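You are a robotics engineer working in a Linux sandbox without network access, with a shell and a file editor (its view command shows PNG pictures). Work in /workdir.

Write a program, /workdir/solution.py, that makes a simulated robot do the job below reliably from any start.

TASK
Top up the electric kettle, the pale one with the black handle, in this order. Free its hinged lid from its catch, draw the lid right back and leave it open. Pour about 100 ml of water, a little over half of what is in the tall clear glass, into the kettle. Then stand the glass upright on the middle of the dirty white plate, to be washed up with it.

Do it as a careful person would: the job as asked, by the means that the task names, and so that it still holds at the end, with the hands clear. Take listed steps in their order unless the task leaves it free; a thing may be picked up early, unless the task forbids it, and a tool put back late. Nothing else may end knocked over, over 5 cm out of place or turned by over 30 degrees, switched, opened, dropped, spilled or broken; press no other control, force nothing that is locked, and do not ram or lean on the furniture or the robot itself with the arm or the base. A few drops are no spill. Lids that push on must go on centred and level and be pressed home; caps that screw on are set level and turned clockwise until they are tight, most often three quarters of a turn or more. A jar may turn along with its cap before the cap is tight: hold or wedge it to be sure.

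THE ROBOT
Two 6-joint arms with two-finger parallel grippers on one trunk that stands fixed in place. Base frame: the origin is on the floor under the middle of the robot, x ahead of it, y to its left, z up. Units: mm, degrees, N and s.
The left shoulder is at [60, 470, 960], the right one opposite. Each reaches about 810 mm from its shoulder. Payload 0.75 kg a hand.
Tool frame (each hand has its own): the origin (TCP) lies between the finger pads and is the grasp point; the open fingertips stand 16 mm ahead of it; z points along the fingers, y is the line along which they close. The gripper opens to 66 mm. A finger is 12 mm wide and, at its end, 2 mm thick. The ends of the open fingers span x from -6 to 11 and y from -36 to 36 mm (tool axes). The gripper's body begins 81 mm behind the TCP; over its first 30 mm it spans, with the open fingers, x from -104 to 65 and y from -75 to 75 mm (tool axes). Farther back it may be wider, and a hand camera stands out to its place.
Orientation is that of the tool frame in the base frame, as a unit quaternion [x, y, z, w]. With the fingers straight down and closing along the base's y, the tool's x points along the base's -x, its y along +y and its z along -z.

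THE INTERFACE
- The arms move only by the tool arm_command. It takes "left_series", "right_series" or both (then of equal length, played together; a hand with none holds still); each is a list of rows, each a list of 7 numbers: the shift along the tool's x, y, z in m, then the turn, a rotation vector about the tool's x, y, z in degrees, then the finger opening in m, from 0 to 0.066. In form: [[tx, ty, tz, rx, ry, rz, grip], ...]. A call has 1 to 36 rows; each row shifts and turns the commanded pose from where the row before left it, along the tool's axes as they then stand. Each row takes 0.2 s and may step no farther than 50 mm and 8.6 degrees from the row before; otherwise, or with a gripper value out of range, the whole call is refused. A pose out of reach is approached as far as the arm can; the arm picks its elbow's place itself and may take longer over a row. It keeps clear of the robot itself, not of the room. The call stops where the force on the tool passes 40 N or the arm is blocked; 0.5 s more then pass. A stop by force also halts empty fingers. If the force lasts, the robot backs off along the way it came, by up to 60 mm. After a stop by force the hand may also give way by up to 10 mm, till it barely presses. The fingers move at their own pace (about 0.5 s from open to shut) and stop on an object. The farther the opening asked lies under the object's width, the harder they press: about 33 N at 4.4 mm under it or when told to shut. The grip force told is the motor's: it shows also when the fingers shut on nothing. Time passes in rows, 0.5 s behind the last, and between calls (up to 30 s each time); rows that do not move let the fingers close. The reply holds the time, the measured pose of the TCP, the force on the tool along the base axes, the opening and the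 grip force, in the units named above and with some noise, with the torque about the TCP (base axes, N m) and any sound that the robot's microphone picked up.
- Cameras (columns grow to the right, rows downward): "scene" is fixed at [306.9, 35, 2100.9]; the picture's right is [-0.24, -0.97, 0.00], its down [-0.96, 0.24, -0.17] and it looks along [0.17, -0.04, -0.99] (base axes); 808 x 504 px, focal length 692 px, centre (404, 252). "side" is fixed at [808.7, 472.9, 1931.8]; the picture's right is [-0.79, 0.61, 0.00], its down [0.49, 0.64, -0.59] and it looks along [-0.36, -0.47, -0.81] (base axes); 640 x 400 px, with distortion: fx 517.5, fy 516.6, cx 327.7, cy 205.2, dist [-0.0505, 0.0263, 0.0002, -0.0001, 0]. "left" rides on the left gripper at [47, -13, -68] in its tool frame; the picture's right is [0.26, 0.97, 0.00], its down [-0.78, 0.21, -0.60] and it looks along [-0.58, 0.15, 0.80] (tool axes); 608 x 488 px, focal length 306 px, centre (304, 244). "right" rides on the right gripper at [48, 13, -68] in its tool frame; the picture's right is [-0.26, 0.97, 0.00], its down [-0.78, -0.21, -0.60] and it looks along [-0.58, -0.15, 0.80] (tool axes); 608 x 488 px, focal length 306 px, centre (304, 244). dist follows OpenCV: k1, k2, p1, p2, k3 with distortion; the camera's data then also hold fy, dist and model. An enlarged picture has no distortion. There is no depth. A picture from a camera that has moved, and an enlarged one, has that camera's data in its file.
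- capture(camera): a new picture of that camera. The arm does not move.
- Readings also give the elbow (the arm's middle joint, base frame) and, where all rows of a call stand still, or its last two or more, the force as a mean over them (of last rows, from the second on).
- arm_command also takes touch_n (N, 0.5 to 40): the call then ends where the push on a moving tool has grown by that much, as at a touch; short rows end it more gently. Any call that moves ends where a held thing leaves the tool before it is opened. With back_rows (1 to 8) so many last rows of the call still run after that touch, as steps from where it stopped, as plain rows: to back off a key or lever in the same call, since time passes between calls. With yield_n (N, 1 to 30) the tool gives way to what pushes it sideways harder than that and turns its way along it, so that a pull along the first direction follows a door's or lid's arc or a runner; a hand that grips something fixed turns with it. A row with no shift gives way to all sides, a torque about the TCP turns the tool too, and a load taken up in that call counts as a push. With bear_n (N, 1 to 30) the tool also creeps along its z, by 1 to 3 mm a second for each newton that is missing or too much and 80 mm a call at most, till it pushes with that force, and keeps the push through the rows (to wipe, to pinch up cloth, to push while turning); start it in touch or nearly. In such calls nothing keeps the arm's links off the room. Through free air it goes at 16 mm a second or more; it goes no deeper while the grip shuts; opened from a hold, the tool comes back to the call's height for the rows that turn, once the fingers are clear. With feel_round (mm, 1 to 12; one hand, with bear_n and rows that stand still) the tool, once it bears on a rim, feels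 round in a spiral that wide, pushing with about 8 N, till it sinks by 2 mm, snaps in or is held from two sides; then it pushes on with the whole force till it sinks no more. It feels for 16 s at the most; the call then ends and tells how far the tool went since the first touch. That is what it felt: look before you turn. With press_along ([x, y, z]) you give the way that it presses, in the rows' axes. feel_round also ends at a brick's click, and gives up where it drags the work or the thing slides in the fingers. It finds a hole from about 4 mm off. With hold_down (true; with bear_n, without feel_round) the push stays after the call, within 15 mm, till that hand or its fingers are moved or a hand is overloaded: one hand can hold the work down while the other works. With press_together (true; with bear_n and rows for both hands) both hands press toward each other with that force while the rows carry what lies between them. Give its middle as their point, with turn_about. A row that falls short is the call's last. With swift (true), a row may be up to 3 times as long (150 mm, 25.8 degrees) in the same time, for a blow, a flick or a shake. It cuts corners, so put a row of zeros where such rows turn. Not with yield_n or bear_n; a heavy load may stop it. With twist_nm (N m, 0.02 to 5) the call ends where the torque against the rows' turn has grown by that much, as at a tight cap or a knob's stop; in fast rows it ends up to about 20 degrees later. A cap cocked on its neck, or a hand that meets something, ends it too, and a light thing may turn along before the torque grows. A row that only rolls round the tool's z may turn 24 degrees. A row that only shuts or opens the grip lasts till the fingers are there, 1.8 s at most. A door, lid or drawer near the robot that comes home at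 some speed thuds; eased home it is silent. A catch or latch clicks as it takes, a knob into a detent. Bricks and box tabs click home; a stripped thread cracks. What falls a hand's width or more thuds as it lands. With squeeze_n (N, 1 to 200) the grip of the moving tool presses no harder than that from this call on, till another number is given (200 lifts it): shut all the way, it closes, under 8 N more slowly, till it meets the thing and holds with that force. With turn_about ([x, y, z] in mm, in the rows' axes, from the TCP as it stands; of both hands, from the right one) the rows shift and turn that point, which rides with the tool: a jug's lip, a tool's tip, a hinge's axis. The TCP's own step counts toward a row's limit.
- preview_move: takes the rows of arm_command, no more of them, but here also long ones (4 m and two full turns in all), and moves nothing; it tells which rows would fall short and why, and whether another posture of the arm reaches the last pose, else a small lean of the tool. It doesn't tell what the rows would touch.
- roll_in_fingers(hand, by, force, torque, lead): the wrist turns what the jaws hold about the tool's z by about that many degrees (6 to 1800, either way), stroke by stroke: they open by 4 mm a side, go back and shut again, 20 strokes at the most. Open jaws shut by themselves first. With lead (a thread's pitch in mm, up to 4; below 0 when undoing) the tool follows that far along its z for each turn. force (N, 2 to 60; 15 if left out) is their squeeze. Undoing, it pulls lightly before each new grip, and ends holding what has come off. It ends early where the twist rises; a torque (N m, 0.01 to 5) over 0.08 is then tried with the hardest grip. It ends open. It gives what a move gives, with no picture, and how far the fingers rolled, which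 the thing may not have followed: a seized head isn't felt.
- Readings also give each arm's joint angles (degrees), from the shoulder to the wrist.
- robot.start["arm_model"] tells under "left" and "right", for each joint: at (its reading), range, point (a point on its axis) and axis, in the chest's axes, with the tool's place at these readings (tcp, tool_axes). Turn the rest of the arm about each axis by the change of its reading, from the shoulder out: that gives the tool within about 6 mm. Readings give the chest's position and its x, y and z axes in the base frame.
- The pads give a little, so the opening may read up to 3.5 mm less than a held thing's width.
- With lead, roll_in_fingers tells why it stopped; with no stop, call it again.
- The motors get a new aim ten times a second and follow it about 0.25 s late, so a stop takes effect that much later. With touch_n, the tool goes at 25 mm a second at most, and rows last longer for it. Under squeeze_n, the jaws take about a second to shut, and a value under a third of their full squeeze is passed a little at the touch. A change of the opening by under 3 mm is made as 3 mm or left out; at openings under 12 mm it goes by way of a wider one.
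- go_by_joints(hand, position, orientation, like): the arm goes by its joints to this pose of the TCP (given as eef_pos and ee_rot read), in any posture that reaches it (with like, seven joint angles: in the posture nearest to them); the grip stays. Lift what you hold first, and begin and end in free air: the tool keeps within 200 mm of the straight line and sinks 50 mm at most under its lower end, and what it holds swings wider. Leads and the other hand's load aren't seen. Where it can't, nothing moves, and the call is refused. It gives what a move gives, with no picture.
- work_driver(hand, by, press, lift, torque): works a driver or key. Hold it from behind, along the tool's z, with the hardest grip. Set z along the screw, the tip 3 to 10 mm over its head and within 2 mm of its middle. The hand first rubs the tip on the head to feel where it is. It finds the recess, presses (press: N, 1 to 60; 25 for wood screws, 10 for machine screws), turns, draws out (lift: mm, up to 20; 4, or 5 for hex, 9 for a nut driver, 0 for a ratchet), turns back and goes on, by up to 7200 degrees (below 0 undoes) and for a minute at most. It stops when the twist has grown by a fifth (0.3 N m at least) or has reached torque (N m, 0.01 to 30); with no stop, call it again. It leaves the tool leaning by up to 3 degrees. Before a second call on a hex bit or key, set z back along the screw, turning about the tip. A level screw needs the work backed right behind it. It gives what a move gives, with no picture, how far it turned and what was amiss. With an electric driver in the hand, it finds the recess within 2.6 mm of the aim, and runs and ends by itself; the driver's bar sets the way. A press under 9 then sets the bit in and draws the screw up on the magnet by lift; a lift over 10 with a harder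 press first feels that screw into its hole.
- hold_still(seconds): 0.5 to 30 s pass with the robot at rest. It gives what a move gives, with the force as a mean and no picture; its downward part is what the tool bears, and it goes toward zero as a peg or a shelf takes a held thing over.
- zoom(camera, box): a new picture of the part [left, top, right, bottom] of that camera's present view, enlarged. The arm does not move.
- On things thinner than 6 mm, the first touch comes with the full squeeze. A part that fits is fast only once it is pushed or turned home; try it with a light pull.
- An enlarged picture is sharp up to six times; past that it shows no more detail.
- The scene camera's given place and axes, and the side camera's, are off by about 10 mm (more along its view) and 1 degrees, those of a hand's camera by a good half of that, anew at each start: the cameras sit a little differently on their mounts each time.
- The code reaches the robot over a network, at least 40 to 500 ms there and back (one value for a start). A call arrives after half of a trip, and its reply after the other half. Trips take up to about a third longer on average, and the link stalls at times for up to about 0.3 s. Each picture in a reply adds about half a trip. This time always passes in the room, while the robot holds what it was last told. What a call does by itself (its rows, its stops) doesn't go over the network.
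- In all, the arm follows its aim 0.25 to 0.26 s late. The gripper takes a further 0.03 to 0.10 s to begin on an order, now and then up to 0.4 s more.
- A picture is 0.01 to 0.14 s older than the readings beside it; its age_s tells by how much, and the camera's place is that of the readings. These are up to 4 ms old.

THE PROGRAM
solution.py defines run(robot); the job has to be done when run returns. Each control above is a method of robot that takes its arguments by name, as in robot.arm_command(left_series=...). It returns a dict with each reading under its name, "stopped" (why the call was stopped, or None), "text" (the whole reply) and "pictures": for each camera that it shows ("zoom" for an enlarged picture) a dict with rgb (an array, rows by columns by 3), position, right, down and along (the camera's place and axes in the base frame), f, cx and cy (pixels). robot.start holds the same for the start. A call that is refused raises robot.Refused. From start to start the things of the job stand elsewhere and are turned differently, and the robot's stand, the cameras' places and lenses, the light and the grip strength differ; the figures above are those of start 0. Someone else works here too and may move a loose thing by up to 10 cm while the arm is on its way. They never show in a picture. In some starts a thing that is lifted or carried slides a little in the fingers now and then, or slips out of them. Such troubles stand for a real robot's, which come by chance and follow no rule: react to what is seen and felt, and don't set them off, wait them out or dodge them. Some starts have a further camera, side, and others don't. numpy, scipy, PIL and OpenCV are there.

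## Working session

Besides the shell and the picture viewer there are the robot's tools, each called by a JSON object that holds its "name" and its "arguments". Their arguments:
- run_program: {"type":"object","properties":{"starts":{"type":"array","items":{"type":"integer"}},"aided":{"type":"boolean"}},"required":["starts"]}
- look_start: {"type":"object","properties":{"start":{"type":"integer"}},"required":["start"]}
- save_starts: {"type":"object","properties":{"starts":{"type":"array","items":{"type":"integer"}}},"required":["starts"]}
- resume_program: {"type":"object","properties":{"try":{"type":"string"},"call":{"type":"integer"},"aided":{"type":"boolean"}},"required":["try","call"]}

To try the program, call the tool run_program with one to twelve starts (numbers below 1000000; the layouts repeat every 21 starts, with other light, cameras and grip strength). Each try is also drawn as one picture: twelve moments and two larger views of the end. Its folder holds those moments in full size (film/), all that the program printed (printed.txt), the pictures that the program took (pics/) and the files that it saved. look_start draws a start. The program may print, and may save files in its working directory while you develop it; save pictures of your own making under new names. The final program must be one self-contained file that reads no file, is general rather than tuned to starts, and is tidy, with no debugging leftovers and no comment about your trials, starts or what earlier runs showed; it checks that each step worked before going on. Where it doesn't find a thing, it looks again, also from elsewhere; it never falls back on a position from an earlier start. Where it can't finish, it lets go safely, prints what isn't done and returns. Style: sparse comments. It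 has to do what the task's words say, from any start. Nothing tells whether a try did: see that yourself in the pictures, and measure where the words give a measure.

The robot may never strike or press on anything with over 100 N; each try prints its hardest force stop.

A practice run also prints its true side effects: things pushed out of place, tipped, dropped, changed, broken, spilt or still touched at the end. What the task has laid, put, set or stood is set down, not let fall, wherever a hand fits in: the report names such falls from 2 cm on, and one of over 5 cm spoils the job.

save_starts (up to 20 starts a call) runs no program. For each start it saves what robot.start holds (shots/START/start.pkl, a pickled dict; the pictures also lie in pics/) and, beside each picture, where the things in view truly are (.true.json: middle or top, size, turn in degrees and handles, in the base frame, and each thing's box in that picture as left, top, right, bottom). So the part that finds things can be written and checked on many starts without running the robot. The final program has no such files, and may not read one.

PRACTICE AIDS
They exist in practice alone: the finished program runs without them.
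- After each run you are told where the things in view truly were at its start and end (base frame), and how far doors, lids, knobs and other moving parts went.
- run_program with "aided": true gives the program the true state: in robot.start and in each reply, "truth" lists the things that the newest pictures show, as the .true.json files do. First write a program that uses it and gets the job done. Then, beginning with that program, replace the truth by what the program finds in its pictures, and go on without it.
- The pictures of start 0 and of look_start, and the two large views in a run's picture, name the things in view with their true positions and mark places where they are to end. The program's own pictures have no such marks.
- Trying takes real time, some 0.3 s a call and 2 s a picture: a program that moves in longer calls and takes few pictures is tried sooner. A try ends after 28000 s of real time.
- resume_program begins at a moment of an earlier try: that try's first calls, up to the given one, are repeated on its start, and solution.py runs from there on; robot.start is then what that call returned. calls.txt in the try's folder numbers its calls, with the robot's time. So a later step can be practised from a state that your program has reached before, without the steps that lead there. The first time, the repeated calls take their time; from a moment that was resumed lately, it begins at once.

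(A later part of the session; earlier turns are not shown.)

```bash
    dx, dy = (a.ravel() for a in np.meshgrid(t, t))
    x = np.tile(np.array(centre, float), (len(dx), 1))
    x[:, :2] += np.stack([dx, dy], 1)
    return x[np.hypot(dx, dy) <= reach + 0.1]


def find_plate(view, near, reach, rise):
    score, sigmas = matcher(view, plate_outline, plate_colours), view.scales(near, 7)
    return climb(score, peaks(score, spots(near, reach, 9), sigmas[0], 3, 40), [6, 6, rise, 0, 0, 0], sigmas, 80)


def find_body(view, near, reach):
    score, sigmas = matcher(view, body_outline, kettle_colours), view.scales(near, 4.5)
    return climb(score, peaks(score, spots(near, reach, 7), sigmas[0], 4, 40), [5, 5, 4, 0, 0, 0, 0], sigmas, 80)


def fit_kettle(view, near, rise, yaws=(0,), lids=None):
    """The kettle's pose close to a given one, trying these changes of yaw and these angles of the lid."""
    score, sigmas = matcher(view, kettle_outline), view.scales(near, 2.5)
    x = np.array([[*near[:5], near[5] + yaw, lid] for yaw in yaws for lid in (lids or [near[6]])])
    seeds = peaks(score, x, sigmas[0], 4, 20)
    fits = [climb(score, [s, s], [4, 4, rise, 0, 0, 3, 4 * (s[6] > 0)], sigmas) for s in seeds]
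    return max(fits, key=lambda fit: fit[1])[0]


def find_glass(view, near, reach, free):
    score, sigmas = matcher(view, glass_outline), view.scales(near, 2)
    x = spots(near, reach, 3)
    x = x[free(x[:, :3])]
    if not len(x):
        return near
    return climb(score, peaks(score, x, sigmas[0], 8, 10), [2.5, 2.5, 3.5, 0, 0, 0], sigmas, 100)[0]


# ---------------------------------------------------------------- where a hand camera truly is

def nominal_mount(side):
    along = unit(np.array([-0.576, 0.154 * side, 0.803]))
    right = unit(np.cross(along, -UP) * -side)
    return np.array([47.2, -12.7 * side, -67.8]), np.stack([right, np.cross(along, right), along], 1)


def finger_points(points, opening):
    """Points given from one finger's pad, on both fingers in the tool frame."""
    return [(np.array(points, float) + [0, opening / 2, 0]) * [1, s, 1] for s in (1, -1)]


def finger_edges(opening):
    out = []
    for ends, strokes in (([(-1.6, 0, 16), (-21.3, 5.4, -40)], 8), ([(8.55, 0, 16), (-1.6, 0, 16)], 2),
                          ([(14.6, 14.9, -14), (8.55, 2, 16)], 6)):
        for (a, b), way in zip(finger_points(ends, opening), (1, -1)):
            out.append(a + (b - a) * steps(0.05, 0.95, strokes)[:, ::way, None])
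    return np.concatenate(out)


def fit_mount(views, side):
    """Place and axes of a hand's camera in the tool frame, from the dark fingers' outlines, and the score."""
    eye, axes = nominal_mount(side)

    def score(x, sigma):
        total = 0
        for view, opening in views:
            d = finger_edges(opening).reshape(-1, 3) - (eye + x[:, :3] @ axes.T)[:, None]
            uv = view.pixels(d @ (spin(x[:, 3:]) @ axes)).reshape(len(x), -1, K, 2)
            inside, _, outside = view.across(uv, sigma)
            step = (np.exp(outside) - np.exp(inside)).mean(-1)
            total = total + (step / (np.abs(step) + 50)).mean(1)
        return total / len(views)

    t = np.arange(-12, 12.1, 1.5)
    grid = np.pad(np.stack(np.meshgrid(t, t, 2 * t), -1).reshape(-1, 3), ((0, 0), (0, 3)))
    x, value = climb(score, peaks(score, grid, 4, 5, 5), [1.5, 1.5, 3, 0.35, 0.35, 0.35], (3, 1.8, 1, 0.7))
    return (eye + axes @ x[:3], spin(x[3:]) @ axes), value


def thin_lines(view):
    """Pixels on thin bright lines, with the lines' directions."""
    g = np.log(view.rgb[..., 2].astype(np.float32) + 12)
    gx, gy, xx, xy, yy = (ndi.gaussian_filter(g, 1.3, order=o) for o in ((0, 1), (1, 0), (0, 2), (1, 1), (2, 0)))
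    half, angle = np.hypot((xx - yy) / 2, xy), 0.5 * np.arctan2(-2 * xy, yy - xx)
    bend, nx, ny = (xx + yy) / 2 - half, np.cos(angle), np.sin(angle)
    t = -(gx * nx + gy * ny) / np.minimum(bend, -1e-9)
    on = (bend < -0.008) & (np.abs(bend + 2 * half) < -0.45 * bend) & (np.abs(t * nx) < 0.5) & (np.abs(t * ny) < 0.5)
    on &= (ndi.minimum_filter(g, 9) > np.log(47)) & (view.clear > 0)
    v, u = np.nonzero(on)
    return np.stack([u + (t * nx)[on], v + (t * ny)[on]], 1) + 0.5, np.stack([-ny[on], nx[on]], 1)


def fit_tiles(view):
    """From the wall's diagonal 100 mm tiles: the turn that sets the camera's axes right, and the wall's x."""
    diagonals = np.array([[0, 1, 1], [0, 1, -1]]) / np.sqrt(2)
    uv, run = thin_lines(view)
    ray = unit(np.c_[(uv - view.centre) / view.f, np.ones(len(uv))] @ view.axes.T)
    plane = unit(np.cross(ray, run @ view.axes[:, :2].T))
    miss = np.abs(plane @ diagonals.T) / np.sqrt(1.0001 - (ray @ diagonals.T) ** 2)
    keep = (miss.min(1) < 0.25) & (ray[:, 0] > 0.4) & (ray[:, 2] > -0.45)
    ray, family = ray[keep], miss.argmin(1)[keep]
    if len(ray) < 300:
        return None
    across = diagonals[1 - family]

    # The right turn makes both families of joints periodic on the wall.
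    t = np.arange(-9, 9.1, 1.5)
    turns = np.stack(np.meshgrid(t, t, t), -1).reshape(-1, 3)
    turns = spin(turns[np.linalg.norm(turns, axis=1) < 10.6])
    few = slice(None, None, max(1, len(ray) // 1200))
    r = ray[few] @ turns.transpose(0, 2, 1)
    bins = np.round((r * across[few]).sum(2) / r[..., 0] * 128).astype(int) % 1024
    bins += 1024 * family[few] + 2048 * np.arange(len(turns))[:, None]
    rates = np.fft.rfftfreq(1024, 1 / 128)
    band = (rates > 3.2) & (rates < 12.5)
    waves = np.fft.rfft(np.bincount(bins.ravel(), minlength=2048 * len(turns)).reshape(-1, 2, 1024))[..., band]
    power = np.sqrt(np.abs(waves)).sum(1) / rates[band] ** 0.05
    i, j = np.unravel_index(power.argmax(), power.shape)
    E, rate, phase = turns[i], rates[band][j], -np.angle(waves[i, :, j]) / (2 * np.pi)

    for k in range(24):
        r = ray @ E.T
        w = (r * across).sum(1) / r[:, 0]
        slope = (across - w[:, None] * [1, 0, 0]) / r[:, :1]
        px = view.f / rate / np.linalg.norm(slope, axis=1)
        off = ((w * rate - phase[family] + 0.5) % 1 - 0.5) * px
        J = np.c_[np.cross(r, slope) * rate, w, family - 1, -family] * px[:, None]
        weight = (1 - (off / max(1.4, 8 * 0.8 ** k)) ** 2).clip(0) ** 2
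        H = J.T @ (J * weight[:, None]) + 1e-6 * np.eye(6)
        d = -np.linalg.solve(H, J.T @ (weight * off))
        E, rate, phase = spin(np.degrees(d[:3])) @ E, rate + d[3], phase + d[4:]
    hits = np.bincount(family[np.abs(off) < 1], minlength=2)
    doubt = np.degrees(np.sqrt(np.diag(np.linalg.inv(H))[:3].max()))
    if hits.min() < 120 or hits.sum() < 0.2 * len(ray) or doubt > 0.3 or not 3 < rate < 13:
        return None
    return E, view.eye[0] + 100 * rate


E
cat > c_arm.py <<'E'
# ---------------------------------------------------------------- room to move

def cylinder_gap(p, radius, top):
    side, above = np.hypot(p[..., 0], p[..., 1]) - radius, p[..., 2] - top
    return np.hypot(side.clip(0), above.clip(0)) + np.maximum(side, above).clip(None, 0)


def rod_gap(p, a, b, radius):
    t = (((p - a) @ (b - a)) / ((b - a) @ (b - a))).clip(0, 1)
    return np.linalg.norm(p - a - t[..., None] * (b - a), axis=-1) - radius


def lid_gap(p, angle):
    p = swing(p, -np.asarray(angle, float))
    r = np.hypot(p[..., 0], p[..., 1])
    out = np.maximum(r - 58, -43 - p[..., 0])
    off = np.maximum(p[..., 2] - 209 + 7 * (r.clip(0, 58) / 58) ** 2, RIM - p[..., 2])
    return np.hypot(out.clip(0), off.clip(0)) + np.maximum(out, off).clip(None, 0)


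class Room:
    """What is known of the things, and how far points are from them."""

    def __init__(self):
        self.kettle = self.glass = self.plate = self.wall = None
        self.held = False

    def in_kettle(self, points):
        return (points - self.kettle[:3]) @ rz(self.kettle[5])

    def kettle_gap(self, points, lid=None):
        p = self.in_kettle(points)
        lid = [self.kettle[6]] if lid is None else lid
        switch = rz(-62)[:, 0]
        rods = [(HANDLE[0], HANDLE[2], 12), (HANDLE[2], HANDLE[3], 12), (HANDLE[3], HANDLE[5], 12),
                (HANDLE[5], HANDLE[7], 16), (xyz(-52, 0, 165), xyz(-64, 0, 184), 15),
                (80 * switch + 22 * UP, 108 * switch + 22 * UP, 17)]
        gaps = [cylinder_gap(p, kettle_radius(p[..., 2].clip(0, RIM)), RIM), lid_gap(p, lid)]
        return np.min(gaps + [rod_gap(p, *rod) for rod in rods], 0)

    def gap(self, points, skip=(), lid=None):
        """Distance of points (M, N, 3) from all that must not be touched."""
        x, y, z = np.moveaxis(points, -1, 0)
        gaps = [650 - y]
        if 'counter' not in skip:
            gaps.append(z - COUNTER)
        if self.wall:
            gaps += [np.maximum(self.wall - 300 - x, z - 1150), np.maximum(self.wall - 370 - x, 1390 - z)]
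        if self.kettle is not None and 'kettle' not in skip:
            gaps.append(self.kettle_gap(points, lid))
            if lid is None:
                knob = swing(KNOB[None, None], [self.kettle[6]])
                gaps.append(np.linalg.norm(self.in_kettle(points) - knob, axis=-1) - 13)
        if self.plate is not None and 'plate' not in skip:
            gaps.append(cylinder_gap(points - self.plate[:3], 135, 25))
        if not self.held and 'glass' not in skip:
            if self.glass is None:
                gaps.append(np.maximum(250 - x, z - COUNTER - GLASS_TOP))
            else:
                gaps.append(cylinder_gap(points - self.glass[:3], 32, GLASS_TOP))
        return np.min(gaps, 0)


# ---------------------------------------------------------------- arms

UPPER_ARM, FOREARM, HAND, KINK = 305.9, 300.0, 200.0, 11.3
JOINT_MIN = np.array([-120, -95, 12, -165, -98, -168])
JOINT_MAX = np.array([120, 66, 168, 165, 119, 168])
REACH = 594.0
PARKED = np.array([0, -56, 116, 0, 52, 0.0])
HAND_BALLS = np.array(
    [(x, y, -87, 17) for x in (-12, 6) for y in range(-60, 61, 24)]
    + [(48, 8, -76, 21), (48, -8, -76, 21), (38, 0, -102, 22), (-85, 0, -113, 35), (-50, 0, -118, 20)]
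    + [(0, 0, z, 42) for z in (-125, -150, -175, -200)], float)
FINGER = [(x, y, z) for z, xs, ys in ((16, (-1.6, 8.6), (0, 2)), (6, (-5, 11), (1, 6)), (-6, (-9, 14), (2, 11)),
                                      (-22, (-15, 18), (4, 18)), (-40, (-21, 23), (5, 25)), (-58, (-27, 27), (5, 28)))
          for x in xs for y in ys]


class Arm:
    def __init__(self, robot, name, room):
        self.robot, self.name, self.room = robot, name, room
        self.side = 1 if name == 'left' else -1
        self.shoulder = np.array([60, 470 * self.side, 960.0])
        self.signs = np.array([-self.side, 1, 1, -self.side, 1, -self.side])
        self.mount = nominal_mount(self.side)
        self.fix = np.eye(3)    # the tool's true axes in those that are read
        self.load = None        # the held glass's foot and axis in the true tool frame
        self.grip = WIDE
        self.note(robot.start)
        self.rest_at(self.p, self.R)

    def note(self, reply):
        self.p = np.array(reply[self.name + '_eef_pos'], float)
        self.R = Rot.from_quat(reply[self.name + '_ee_rot']).as_matrix()
        self.q = np.delete(reply[self.name + '_joint angles'], 2) * self.signs
        self.opening = reply[self.name + '_opening']
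        return reply

    def rest_at(self, p, R):
        self.goal = self.sent = (p, R)
        self.sag, self.twist = np.zeros(3), np.zeros(3)

    def links(self, q):
        R = rz(q[0])
        elbow = self.shoulder + R @ ry(q[1] + KINK)[:, 2] * UPPER_ARM
        R = R @ ry(q[1] + q[2])
        wrist = elbow + R[:, 2] * FOREARM
        R = R @ rz(q[3]) @ ry(q[4]) @ rz(q[5])
        return wrist + R[:, 2] * HAND, R, elbow, wrist

    def joints(self, p, R, near):
        """The posture for a pose that is nearest to a given one, or None."""
        w = p - R[:, 2] * HAND - self.shoulder
        d = np.linalg.norm(w)
        if not 120 < d < REACH:
            return None
        bend = np.arccos((d * d - UPPER_ARM ** 2 - FOREARM ** 2) / (2 * UPPER_ARM * FOREARM))
        lean = np.arctan2(np.hypot(w[0], w[1]), w[2])
        lean -= np.arctan2(FOREARM * np.sin(bend), UPPER_ARM + FOREARM * np.cos(bend))
        lean, bend = np.degrees([lean, bend])
        M = (rz(bearing(w)) @ ry(lean + bend)).T @ R
        q4 = bearing(M[:, 2]) if np.hypot(M[0, 2], M[1, 2]) > 0.01 else near[3]
        q4 = near[3] + (q4 - near[3] + 90) % 180 - 90
        M = rz(q4).T @ M
        q = np.array([bearing(w), lean - KINK, bend + KINK, q4, bearing(M[[2, 0], 2]), bearing(M[1, [1, 0]])])
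        return q if (q > JOINT_MIN).all() and (q < JOINT_MAX).all() else None

    def trace(self, poses, near=PARKED):
        """Postures along a path of poses; None if it is out of reach or the wrist would whip round."""
        out = []
        for p, R in poses:
            q = self.joints(p, R, near)
            if q is None or (out and np.abs(q - near).max() > 32):
                return None
            out.append(q)
            near = q
        return np.array(out)

    def stretch(self, postures):
        """A cost for working near the end of the reach."""
        return ((62 - postures[:, 2].min()).clip(0) / 10) ** 2

    def room_left(self, postures, skip=(), lid=None, opening=None, fingers=True):
        """The least gap to the room at each posture."""
        p, R, elbow, wrist = (np.array(a) for a in zip(*map(self.links, postures)))
        balls = HAND_BALLS
        if fingers:
            tips = np.concatenate(finger_points(FINGER, self.opening if opening is None else opening))
            balls = np.r_[balls, np.c_[tips, np.ones(len(tips))]]
        if self.load is not None and 'load' not in skip:
            foot, axis = self.load
            t = np.linspace(0, 2 * np.pi, 10, endpoint=False)[:, None]
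            side = unit(np.cross(axis, UP))
            hoop = 31 * (side * np.cos(t) + np.cross(axis, side) * np.sin(t))
            skin = np.concatenate([foot + h * axis + hoop for h in np.linspace(0, GLASS_TOP, 9)])
            balls = np.r_[balls, np.c_[skin, np.ones(len(skin))]]
        hand = p[:, None] + balls[:, :3] @ (R @ self.fix).transpose(0, 2, 1)
        forearm = elbow[:, None] + (wrist - elbow)[:, None] * np.linspace(0, 0.85, 6)[:, None]
        radii = np.r_[balls[:, 3], np.full(6, 44)]
        return (self.room.gap(np.concatenate([hand, forearm], 1), skip, lid) - radii).min(1)

    def send(self, poses, **options):
        for i in range(0, len(poses), 36):
            rows = []
            for self.goal in poses[i:i + 36]:
                p, R = self.goal[0] + self.sag, self.goal[1] @ spin(self.twist)
                p0, R0 = self.sent
                rows.append([float(v) for v in (*(R0.T @ (p - p0) / 1000), *turn_of(R0.T @ R), self.grip / 1000)])
                self.sent = (p, R)
            reply = self.note(self.robot.arm_command(**{self.name + '_series': rows}, **options))
            if reply['stopped']:
                self.rest_at(self.p, self.R)
                raise Trouble(f"the {self.name} arm was stopped: {reply['stopped']}")

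    def follow(self, poses, mm=20.0, degrees=5.0):
        """Move through poses, easing in and out, by about mm and degrees a row at most."""
        poses = [self.goal] + list(poses)
        legs = [(a, b[0] - a[0], turn_of(a[1].T @ b[1])) for a, b in zip(poses, poses[1:])]
        size = np.array([max(np.linalg.norm(d) / mm, np.linalg.norm(r) / degrees, 1e-6) for _, d, r in legs])
        pace = np.ones(int(np.ceil(size.sum())) + 2)
        pace[[0, -1]] = 0.35
        ends, rows = np.cumsum(size), []
        for s in np.cumsum(pace) / pace.sum() * ends[-1]:
            i = min(np.searchsorted(ends, s), len(legs) - 1)
            (p, R), d, r = legs[i]
            part = 1 - (ends[i] - s) / size[i]
            rows.append((p + d * part, R @ spin(r * part)))
        self.send(rows)

    def settle(self, within=1.2):
        """Make up for the give of the joints, till the tool reads where it should be."""
        for _ in range(4):
            off, turn = self.goal[0] - self.p, turn_of(self.R.T @ self.goal[1])
            if np.linalg.norm(off) > 25:
                raise Trouble(f'the {self.name} hand is not where it was sent')
            if np.linalg.norm(off) < within and np.abs(turn[1:]).max() < 0.6:
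                return
            # A sideways turn is left alone: with a straight wrist it would whip the forearm round.
            level = self.goal[1].T @ unit(np.cross(UP, self.goal[1][:, 2]))
            self.sag = self.sag + 0.8 * off
            self.twist = self.twist + 0.7 * (level * (turn @ level) + UP * turn[2]).clip(-3, 3)
            self.send([self.goal])

    def set_grip(self, opening, **options):
        self.grip = opening
        self.send([self.goal] * 3, **options)

    def route(self, goal):
        """Postures to pass on a free way to a goal."""
        start = self.q
        ends = self.room_left([start, goal])

        def free(way):
            marks = [start] + way + [goal]
            qs = np.concatenate([np.linspace(a, b, 2 + int(np.abs(b - a).max() / 3)) for a, b in zip(marks, marks[1:])])
            tcp = np.array([self.links(q)[0] for q in qs])
            need = np.min([end - 3 + 0.2 * np.linalg.norm(tcp - at, axis=1) for end, at in zip(ends, tcp[[0, -1]])], 0)
            return (self.room_left(qs) > np.minimum(need, 35)).all()

        def drawn_back(q, lift):
            return (q - lift * np.array([0, 1, -0.3, 0, 0, 0])).clip(JOINT_MIN, JOINT_MAX)

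        ways = [[]] + [way for lift in (10, 20, 35) for way in (
            [drawn_back(start, lift)], [drawn_back(goal, lift)], [drawn_back(start, lift), drawn_back(goal, lift)])]
        ways += [[np.r_[start[0], PARKED[1:]], np.r_[goal[0], PARKED[1:]]]]
        ways += [[(q + RNG.normal(0, 14, 6)).clip(JOINT_MIN, JOINT_MAX) for q in (drawn_back(start, 15), drawn_back(goal, 15))]
                 for _ in range(150)]
        for way in ways:
            if free(way):
                return way + [goal]
        raise Trouble(f'the {self.name} arm has no free way')

    def travel(self, goal):
        """Take the empty hand to a posture."""
        if np.abs(goal - self.q).max() < 1.5:
            return self.follow([self.links(goal)[:2]])
        for q in self.route(goal):
            self.go_by_joints(q)

    def go_by_joints(self, q):
        p, R = self.links(q)[:2]
        try:
            reply = self.robot.go_by_joints(hand=self.name, position=p.tolist(), like=np.insert(q * self.signs, 2, 0).tolist(),
                                            orientation=Rot.from_matrix(R).as_quat().tolist())
        except self.robot.Refused:
            if np.abs(q - self.q).max() < 15:
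                return self.follow([(p, R)])
            self.go_by_joints((q + self.q) / 2)
            return self.go_by_joints(q)
        self.note(reply)
        if reply['stopped']:
            self.rest_at(self.p, self.R)
            raise Trouble(f"the {self.name} arm was stopped: {reply['stopped']}")
        self.rest_at(p, R)

    def capture(self):
        return View(self.note(self.robot.capture(camera=self.name))['pictures'][self.name])

    def look(self):
        """A picture from the hand, with the camera's true place and axes."""
        view = self.capture()
        self.place(view)
        cover = [(-4, -1.5, 18), (11, -1.5, 18), (11, 4, 18), (-4, 4, 18), (-27, 5, -50), (-27, 33, -50),
                 (21, 2, -25), (19, 23, -25), (22, 5, -45), (22, 33, -45)]
        for finger in finger_points(cover, self.opening):
            view.hide(self.p + finger @ (self.R @ self.fix).T)
        tiles = fit_tiles(view)
        view.true = tiles is not None and (self.room.wall is None or (
            abs(tiles[1] - self.room.wall) < 30 and np.linalg.norm(turn_of(tiles[0])) < 10))
        if view.true:
            self.fix = self.R.T @ tiles[0] @ self.R @ self.fix
            self.place(view)
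            self.room.wall = self.room.wall or tiles[1]
        return view

    def place(self, view):
        R = self.R @ self.fix
        view.eye, view.axes = self.p + R @ self.mount[0], R @ self.mount[1]

    def calibrate(self):
        """Find the camera's mount and the tool's true axes, facing the bright wall."""
        views, best = [], 0
        for yaw, opening in ((0, 30), (0, WIDE), (-12 * self.side, WIDE), (10 * self.side, WIDE)):
            self.travel(PARKED + [yaw, 0, 0, 0, 0, 0])
            self.set_grip(opening)
            views.append((self.capture(), self.opening))
            if len(views) > 1:
                self.mount, best = fit_mount(views, self.side)
                if self.look().true and best > 0.42:
                    return
        if best < 0.3:
            raise Trouble(f'the {self.name} camera does not show the fingers')

    def upright(self, p, axis, swerve=0.0):
        """The pose at p that sets an axis of the tool upright, the fingers swerving from straight out."""
        a = self.fix @ axis
        return p, aim(bearing(p - self.shoulder) + swerve, np.degrees(np.arcsin(-a[2])), bearing([-a[0], a[1]]))

    def viewpoints(self, target, distance, dip):
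        """Free postures, best first, whose camera looks down at a target, below the fingertips."""
        for swerve, farther, steeper in itertools.product((0, -20, 20, -40, 40), (1, 0.8, 1.25, 1.6, 0.65), (0, 12, -10)):
            R = aim(bearing(target - self.shoulder) + swerve, dip + steeper + 16)
            ray = aim(bearing(target - self.shoulder) + swerve, dip + steeper)[:, 2]
            q = self.joints(target - ray * distance * farther - R @ (self.mount[0] * [1, 0, 1]), R, PARKED)
            if q is not None and q[2] > 45 and self.room_left([q])[0] > 28:
                yield q


E
cat > d_job.py <<'E'
# ---------------------------------------------------------------- ways to open the lid

def placed(arm, kettle, path):
    """Tool poses for rows (point of the kettle, true tool axes there, point of the tool, lid angle)."""
    F = rz(kettle[5])
    return [(kettle[:3] + F @ (at - R @ point), F @ R @ arm.fix.T) for at, R, point, _ in path]


def knob_path(yaw, pitch, slip):
    """Way in, swing and way out when the knob is pinched; it may pivot between the pads by slip."""
    pad = np.array([3.0, 0, 6])
    arc = [(swing(KNOB[None, None], [a])[0, 0], ry(a) @ aim(yaw, pitch) @ ry(slip * a / LID_OPEN), pad, a)
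           for a in np.linspace(0, LID_OPEN, 13)]
    (first, R0, _, _), (last, R1, _, _) = arc[0], arc[-1]
    return ([(first - R0[:, 2] * back + UP * up, R0, pad, 0) for back, up in ((70, 22), (35, 8), (15, 1))], arc,
            [(last - R1[:, 2] * back, R1, pad, LID_OPEN) for back in (15, 35, 60)])


def hook_path(yaw, pitch, roll):
    """Way in, swing and way out when the lower finger lifts the lid's edge from the spout."""
    tip = np.array([3.5, -np.sign(roll) * WIDE / 2, 16])
    R0 = aim(yaw, pitch, roll)
    way_in = [(xyz(-33, 0, 182) - back * aim(yaw, pitch - 11)[:, 2] + UP * up, R0, tip, 0)
              for back, up in ((70, 32), (38, 6), (19, 0))]
    arc = [(HINGE + ry(a) @ xyz(-r, 0, -under), aim(yaw, np.interp(a, [0, 8, 60], [pitch, pitch, 14]), roll), tip, a)
           for a, r, under in ((0, 91.5, 17), (5, 88, 14), (10, 84, 13), (18, 80, 11), (26, 78, 6), (35, 76, 3),
                               (45, 76, 3), (55, 76, 3), (65, 76, 3), (74, 76, 3), (LID_OPEN, 76, 3))]
    last, R1 = arc[-1][:2]
    return way_in, arc, [(last - R1[:, 2] * back, R1, tip, LID_OPEN) for back in (15, 35, 60)]


def lid_plans(arms, kettle):
    """Ways to open the lid, best first: (cost, arm, whether it pinches, path)."""
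    plans = []
    for arm in arms:
        straight = bearing(kettle[:3] - arm.shoulder) - kettle[5]
        ways = [(abs(slip) / 12 + abs(swerve) / 40 + abs(pitch - 35) / 20, True, (straight + swerve, pitch, slip))
                for swerve in range(-72, 73, 8) for pitch in (25, 35, 45, 55) for slip in (0, -20, 20, -40, 40, 60)]
        ways += [(4 + abs(yaw) / 10 + abs(pitch - 50) / 8, False, (yaw, pitch, roll))
                 for yaw in range(-24, 25, 8) for pitch in (44, 50) for roll in (-90, 90)]
        for cost, pinch, numbers in sorted(ways, key=lambda way: way[0]):
            if len(plans) > 5 and cost > sorted(plan[0] for plan in plans)[5]:
                break
            parts = (knob_path if pinch else hook_path)(*numbers)
            path = sum(parts, [])
            qs = arm.trace(placed(arm, kettle, path))
            if qs is None:
                continue
            lids = np.array([row[3] for row in path])
            gap = arm.room_left(qs, lid=lids, fingers=False).min()
            touch = min(arm.room_left(qs, lid=lids, opening=o).min() for o in (24, 50)) if pinch else 0
            if gap > 6 and touch > -0.5:
                whip = np.abs(np.diff(qs[:, 3])).max()
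                cost += arm.stretch(qs) + max(0, 20 - gap) / 5 + max(0, whip - 14) / 4
                plans.append((cost, arm, pinch, parts))
    return sorted(plans, key=lambda plan: plan[0])


E
python3 - <<'E'
src=''.join(open(f'/workdir/src/{n}.py').read() for n in ('a_base','b_see','c_arm','d_job'))
exec(src)
import json,pickle,time
print(nominal_mount(1)[1].T.round(3),nominal_mount(-1)[1].T.round(3))
class Rb: pass
for s in range(21):
    rb=Rb();rb.start=pickle.load(open(f'/workdir/shots/{s}/start.pkl','rb'))
    T=json.load(open(f'/workdir/shots/{s}/pics/000_scene.true.json'));T={a['name']:a for a in (T if isinstance(T,list) else T['things'])}
    room=Room();room.kettle=np.r_[T['kettle lid']['centre'][:2],910,0,0,T['electric kettle']['yaw'],0];room.glass=np.r_[T['tall glass']['centre'][:2],910,0,0,0];room.plate=np.r_[T['dinner plate']['centre'][:2],910,0,0,0];room.wall=room.plate[0]+560
    arms=[Arm(rb,n,room) for n in ('left','right')];t=time.time()
    P=lid_plans(arms,room.kettle);out=[]
    for c,a,pinch,parts in P[:1]+[p for p in P if p[2]!=P[0][2]][:1]:
        R0=parts[1][0][1];R1=parts[1][-1][1];qs=a.trace(placed(a,room.kettle,sum(parts,[])))
        out.append(f"{c:.1f} {a.name} {'knob' if pinch else 'hook'} psi {bearing(R0[:,2]):.0f} pitch {np.degrees(np.arcsin(-R0[2,2])):.0f} slip {turn_of((ry(82)@R0).T@R1)[1]:.0f} q {qs[3].round()} {qs[-4].round()}")
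    print(s,len(P),round(time.time()-t,1),*out,sep=' | ')
E
```

```text
[[ 0.258  0.966 -0.   ]
 [-0.776  0.207 -0.596]
 [-0.576  0.154  0.803]] [[ 0.258 -0.966  0.   ]
 [ 0.776  0.207  0.596]
 [-0.576 -0.154  0.803]]
0 | 14 | 0.7 | 7.0 left hook psi 16 pitch 44 slip -12 q [-14.  21.  60. -34.  67. 140.] [-17.  18.  63. -63.  48. 155.] | 7.3 left knob psi 90 pitch 25 slip -20 q [-40.  17.  75.  61.  57. -74.] [-49.  37.  48.  87.  68.  -2.]
1 | 15 | 0.1 | 0.5 left knob psi 79 pitch 25 slip 0 q [-24.   9.  86.  -6.  20.   6.] [-49.  25.  61.  72.  60.  10.]
2 | 21 | 0.2 | 0.5 left knob psi 118 pitch 45 slip 0 q [-20.   1.  84.  -2.  49.   3.] [-49.  -3. 118. 124.  60. -65.]
3 | 8 | 0.4 | 4.0 left hook psi 0 pitch 50 slip -0 q [-21.  14.  68.  -7.  59. -80.] [-21.  12.  73. -25.  21. -65.]
4 | 28 | 0.5 | 3.5 right knob psi 111 pitch 25 slip 0 q [60. 28. 58. -3. 30.  3.] [ 47.  22.  84. 148.  37. -75.] | 4.0 left hook psi 0 pitch 50 slip -0 q [-43.   1.  85.  -8.  54. -78.] [-43.  -1.  90. -33.  18. -56.]
5 | 19 | 0.7 | 4.0 left hook psi 0 pitch 50 slip -0 q [-40.   7.  78.  31.  69.  37.] [-42.   5.  82.  70.  52.  15.] | 5.9 left knob psi -84 pitch 25 slip -20 q [ -8.   6.  90. -65.  67.  86.] [ -2.  31.  54. -82.  85.   2.]
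6 | 23 | 0.3 | 2.4 left knob psi -139 pitch 35 slip 20 q [-27.  13.  74. -13.  39.  15.] [  -7.   10.  104. -128.   62.   88.]
7 | 7 | 0.0 | 0.0 left knob psi -92 pitch 35 slip 0 q [-57.   1.  90.   4.  34.  -4.] [-27.   9.  90. -91.  61.  16.]
8 | 11 | 0.1 | 1.1 left knob psi -79 pitch 25 slip 0 q [-28. -14. 113. -60.  39.  71.] [-10.  20.  68. -76.  90.   0.]
9 | 9 | 0.1 | 0.0 left knob psi -101 pitch 35 slip 0 q [-17.   8.  82.   3.  36.  -4.] [   9.    9.   95. -107.   52.   35.]
10 | 31 | 0.3 | 1.0 left knob psi 128 pitch 55 slip 0 q [-48.   3.  78.  -1.  64.   2.] [-79.  -8. 123. 120.  65. -73.]
11 | 8 | 0.4 | 4.0 left hook psi 0 pitch 50 slip -0 q [-20.   6.  79.  -2.  55. -87.] [-20.   4.  83.  -8.  17. -82.]
12 | 8 | 0.1 | 0.0 left knob psi -106 pitch 35 slip 0 q [-18.  10.  78.   3.  37.  -3.] [   5.    9.   98. -118.   49.   48.]
13 | 23 | 0.6 | 4.8 left knob psi -163 pitch 35 slip 40 q [-37.  15.  72.  36.  49. -46.] [ -38.   -8.  118.  139.   33. -158.]
14 | 29 | 0.6 | 3.5 left knob psi -157 pitch 45 slip 20 q [-30.  17.  64.  31.  66. -46.] [ -36.   -8.  123.  138.   52. -165.]
15 | 7 | 0.0 | 0.0 left knob psi -103 pitch 35 slip 0 q [-49.  -3.  95.   4.  33.  -5.] [ -19.   -1.  110. -112.   56.   42.]
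16 | 26 | 0.4 | 1.8 left knob psi 86 pitch 25 slip 0 q [-66.  -5. 103.  63.  48. -78.] [-80.  27.  60.  83.  89.  -3.]
17 | 8 | 0.4 | 4.0 left hook psi 0 pitch 50 slip -0 q [-21.   9.  75. -21.  62. -56.] [-20.   7.  80. -59.  35. -28.]
18 | 32 | 0.3 | 1.8 left knob psi -81 pitch 25 slip 0 q [-60.  20.  71.  63.  69. -80.] [ -39.  -10.  107.   69.   14. -158.]
19 | 33 | 0.9 | 5.0 left knob psi -169 pitch 35 slip 40 q [-48.  24.  58. -12.  44.  15.] [ -38.    4.  103. -128.   37.  120.]
20 | 22 | 0.4 | 3.1 left knob psi -97 pitch 25 slip 0 q [-28.   2.  94. -66.  67.  87.] [-20.  33.  58. -93.  95.  11.]
```

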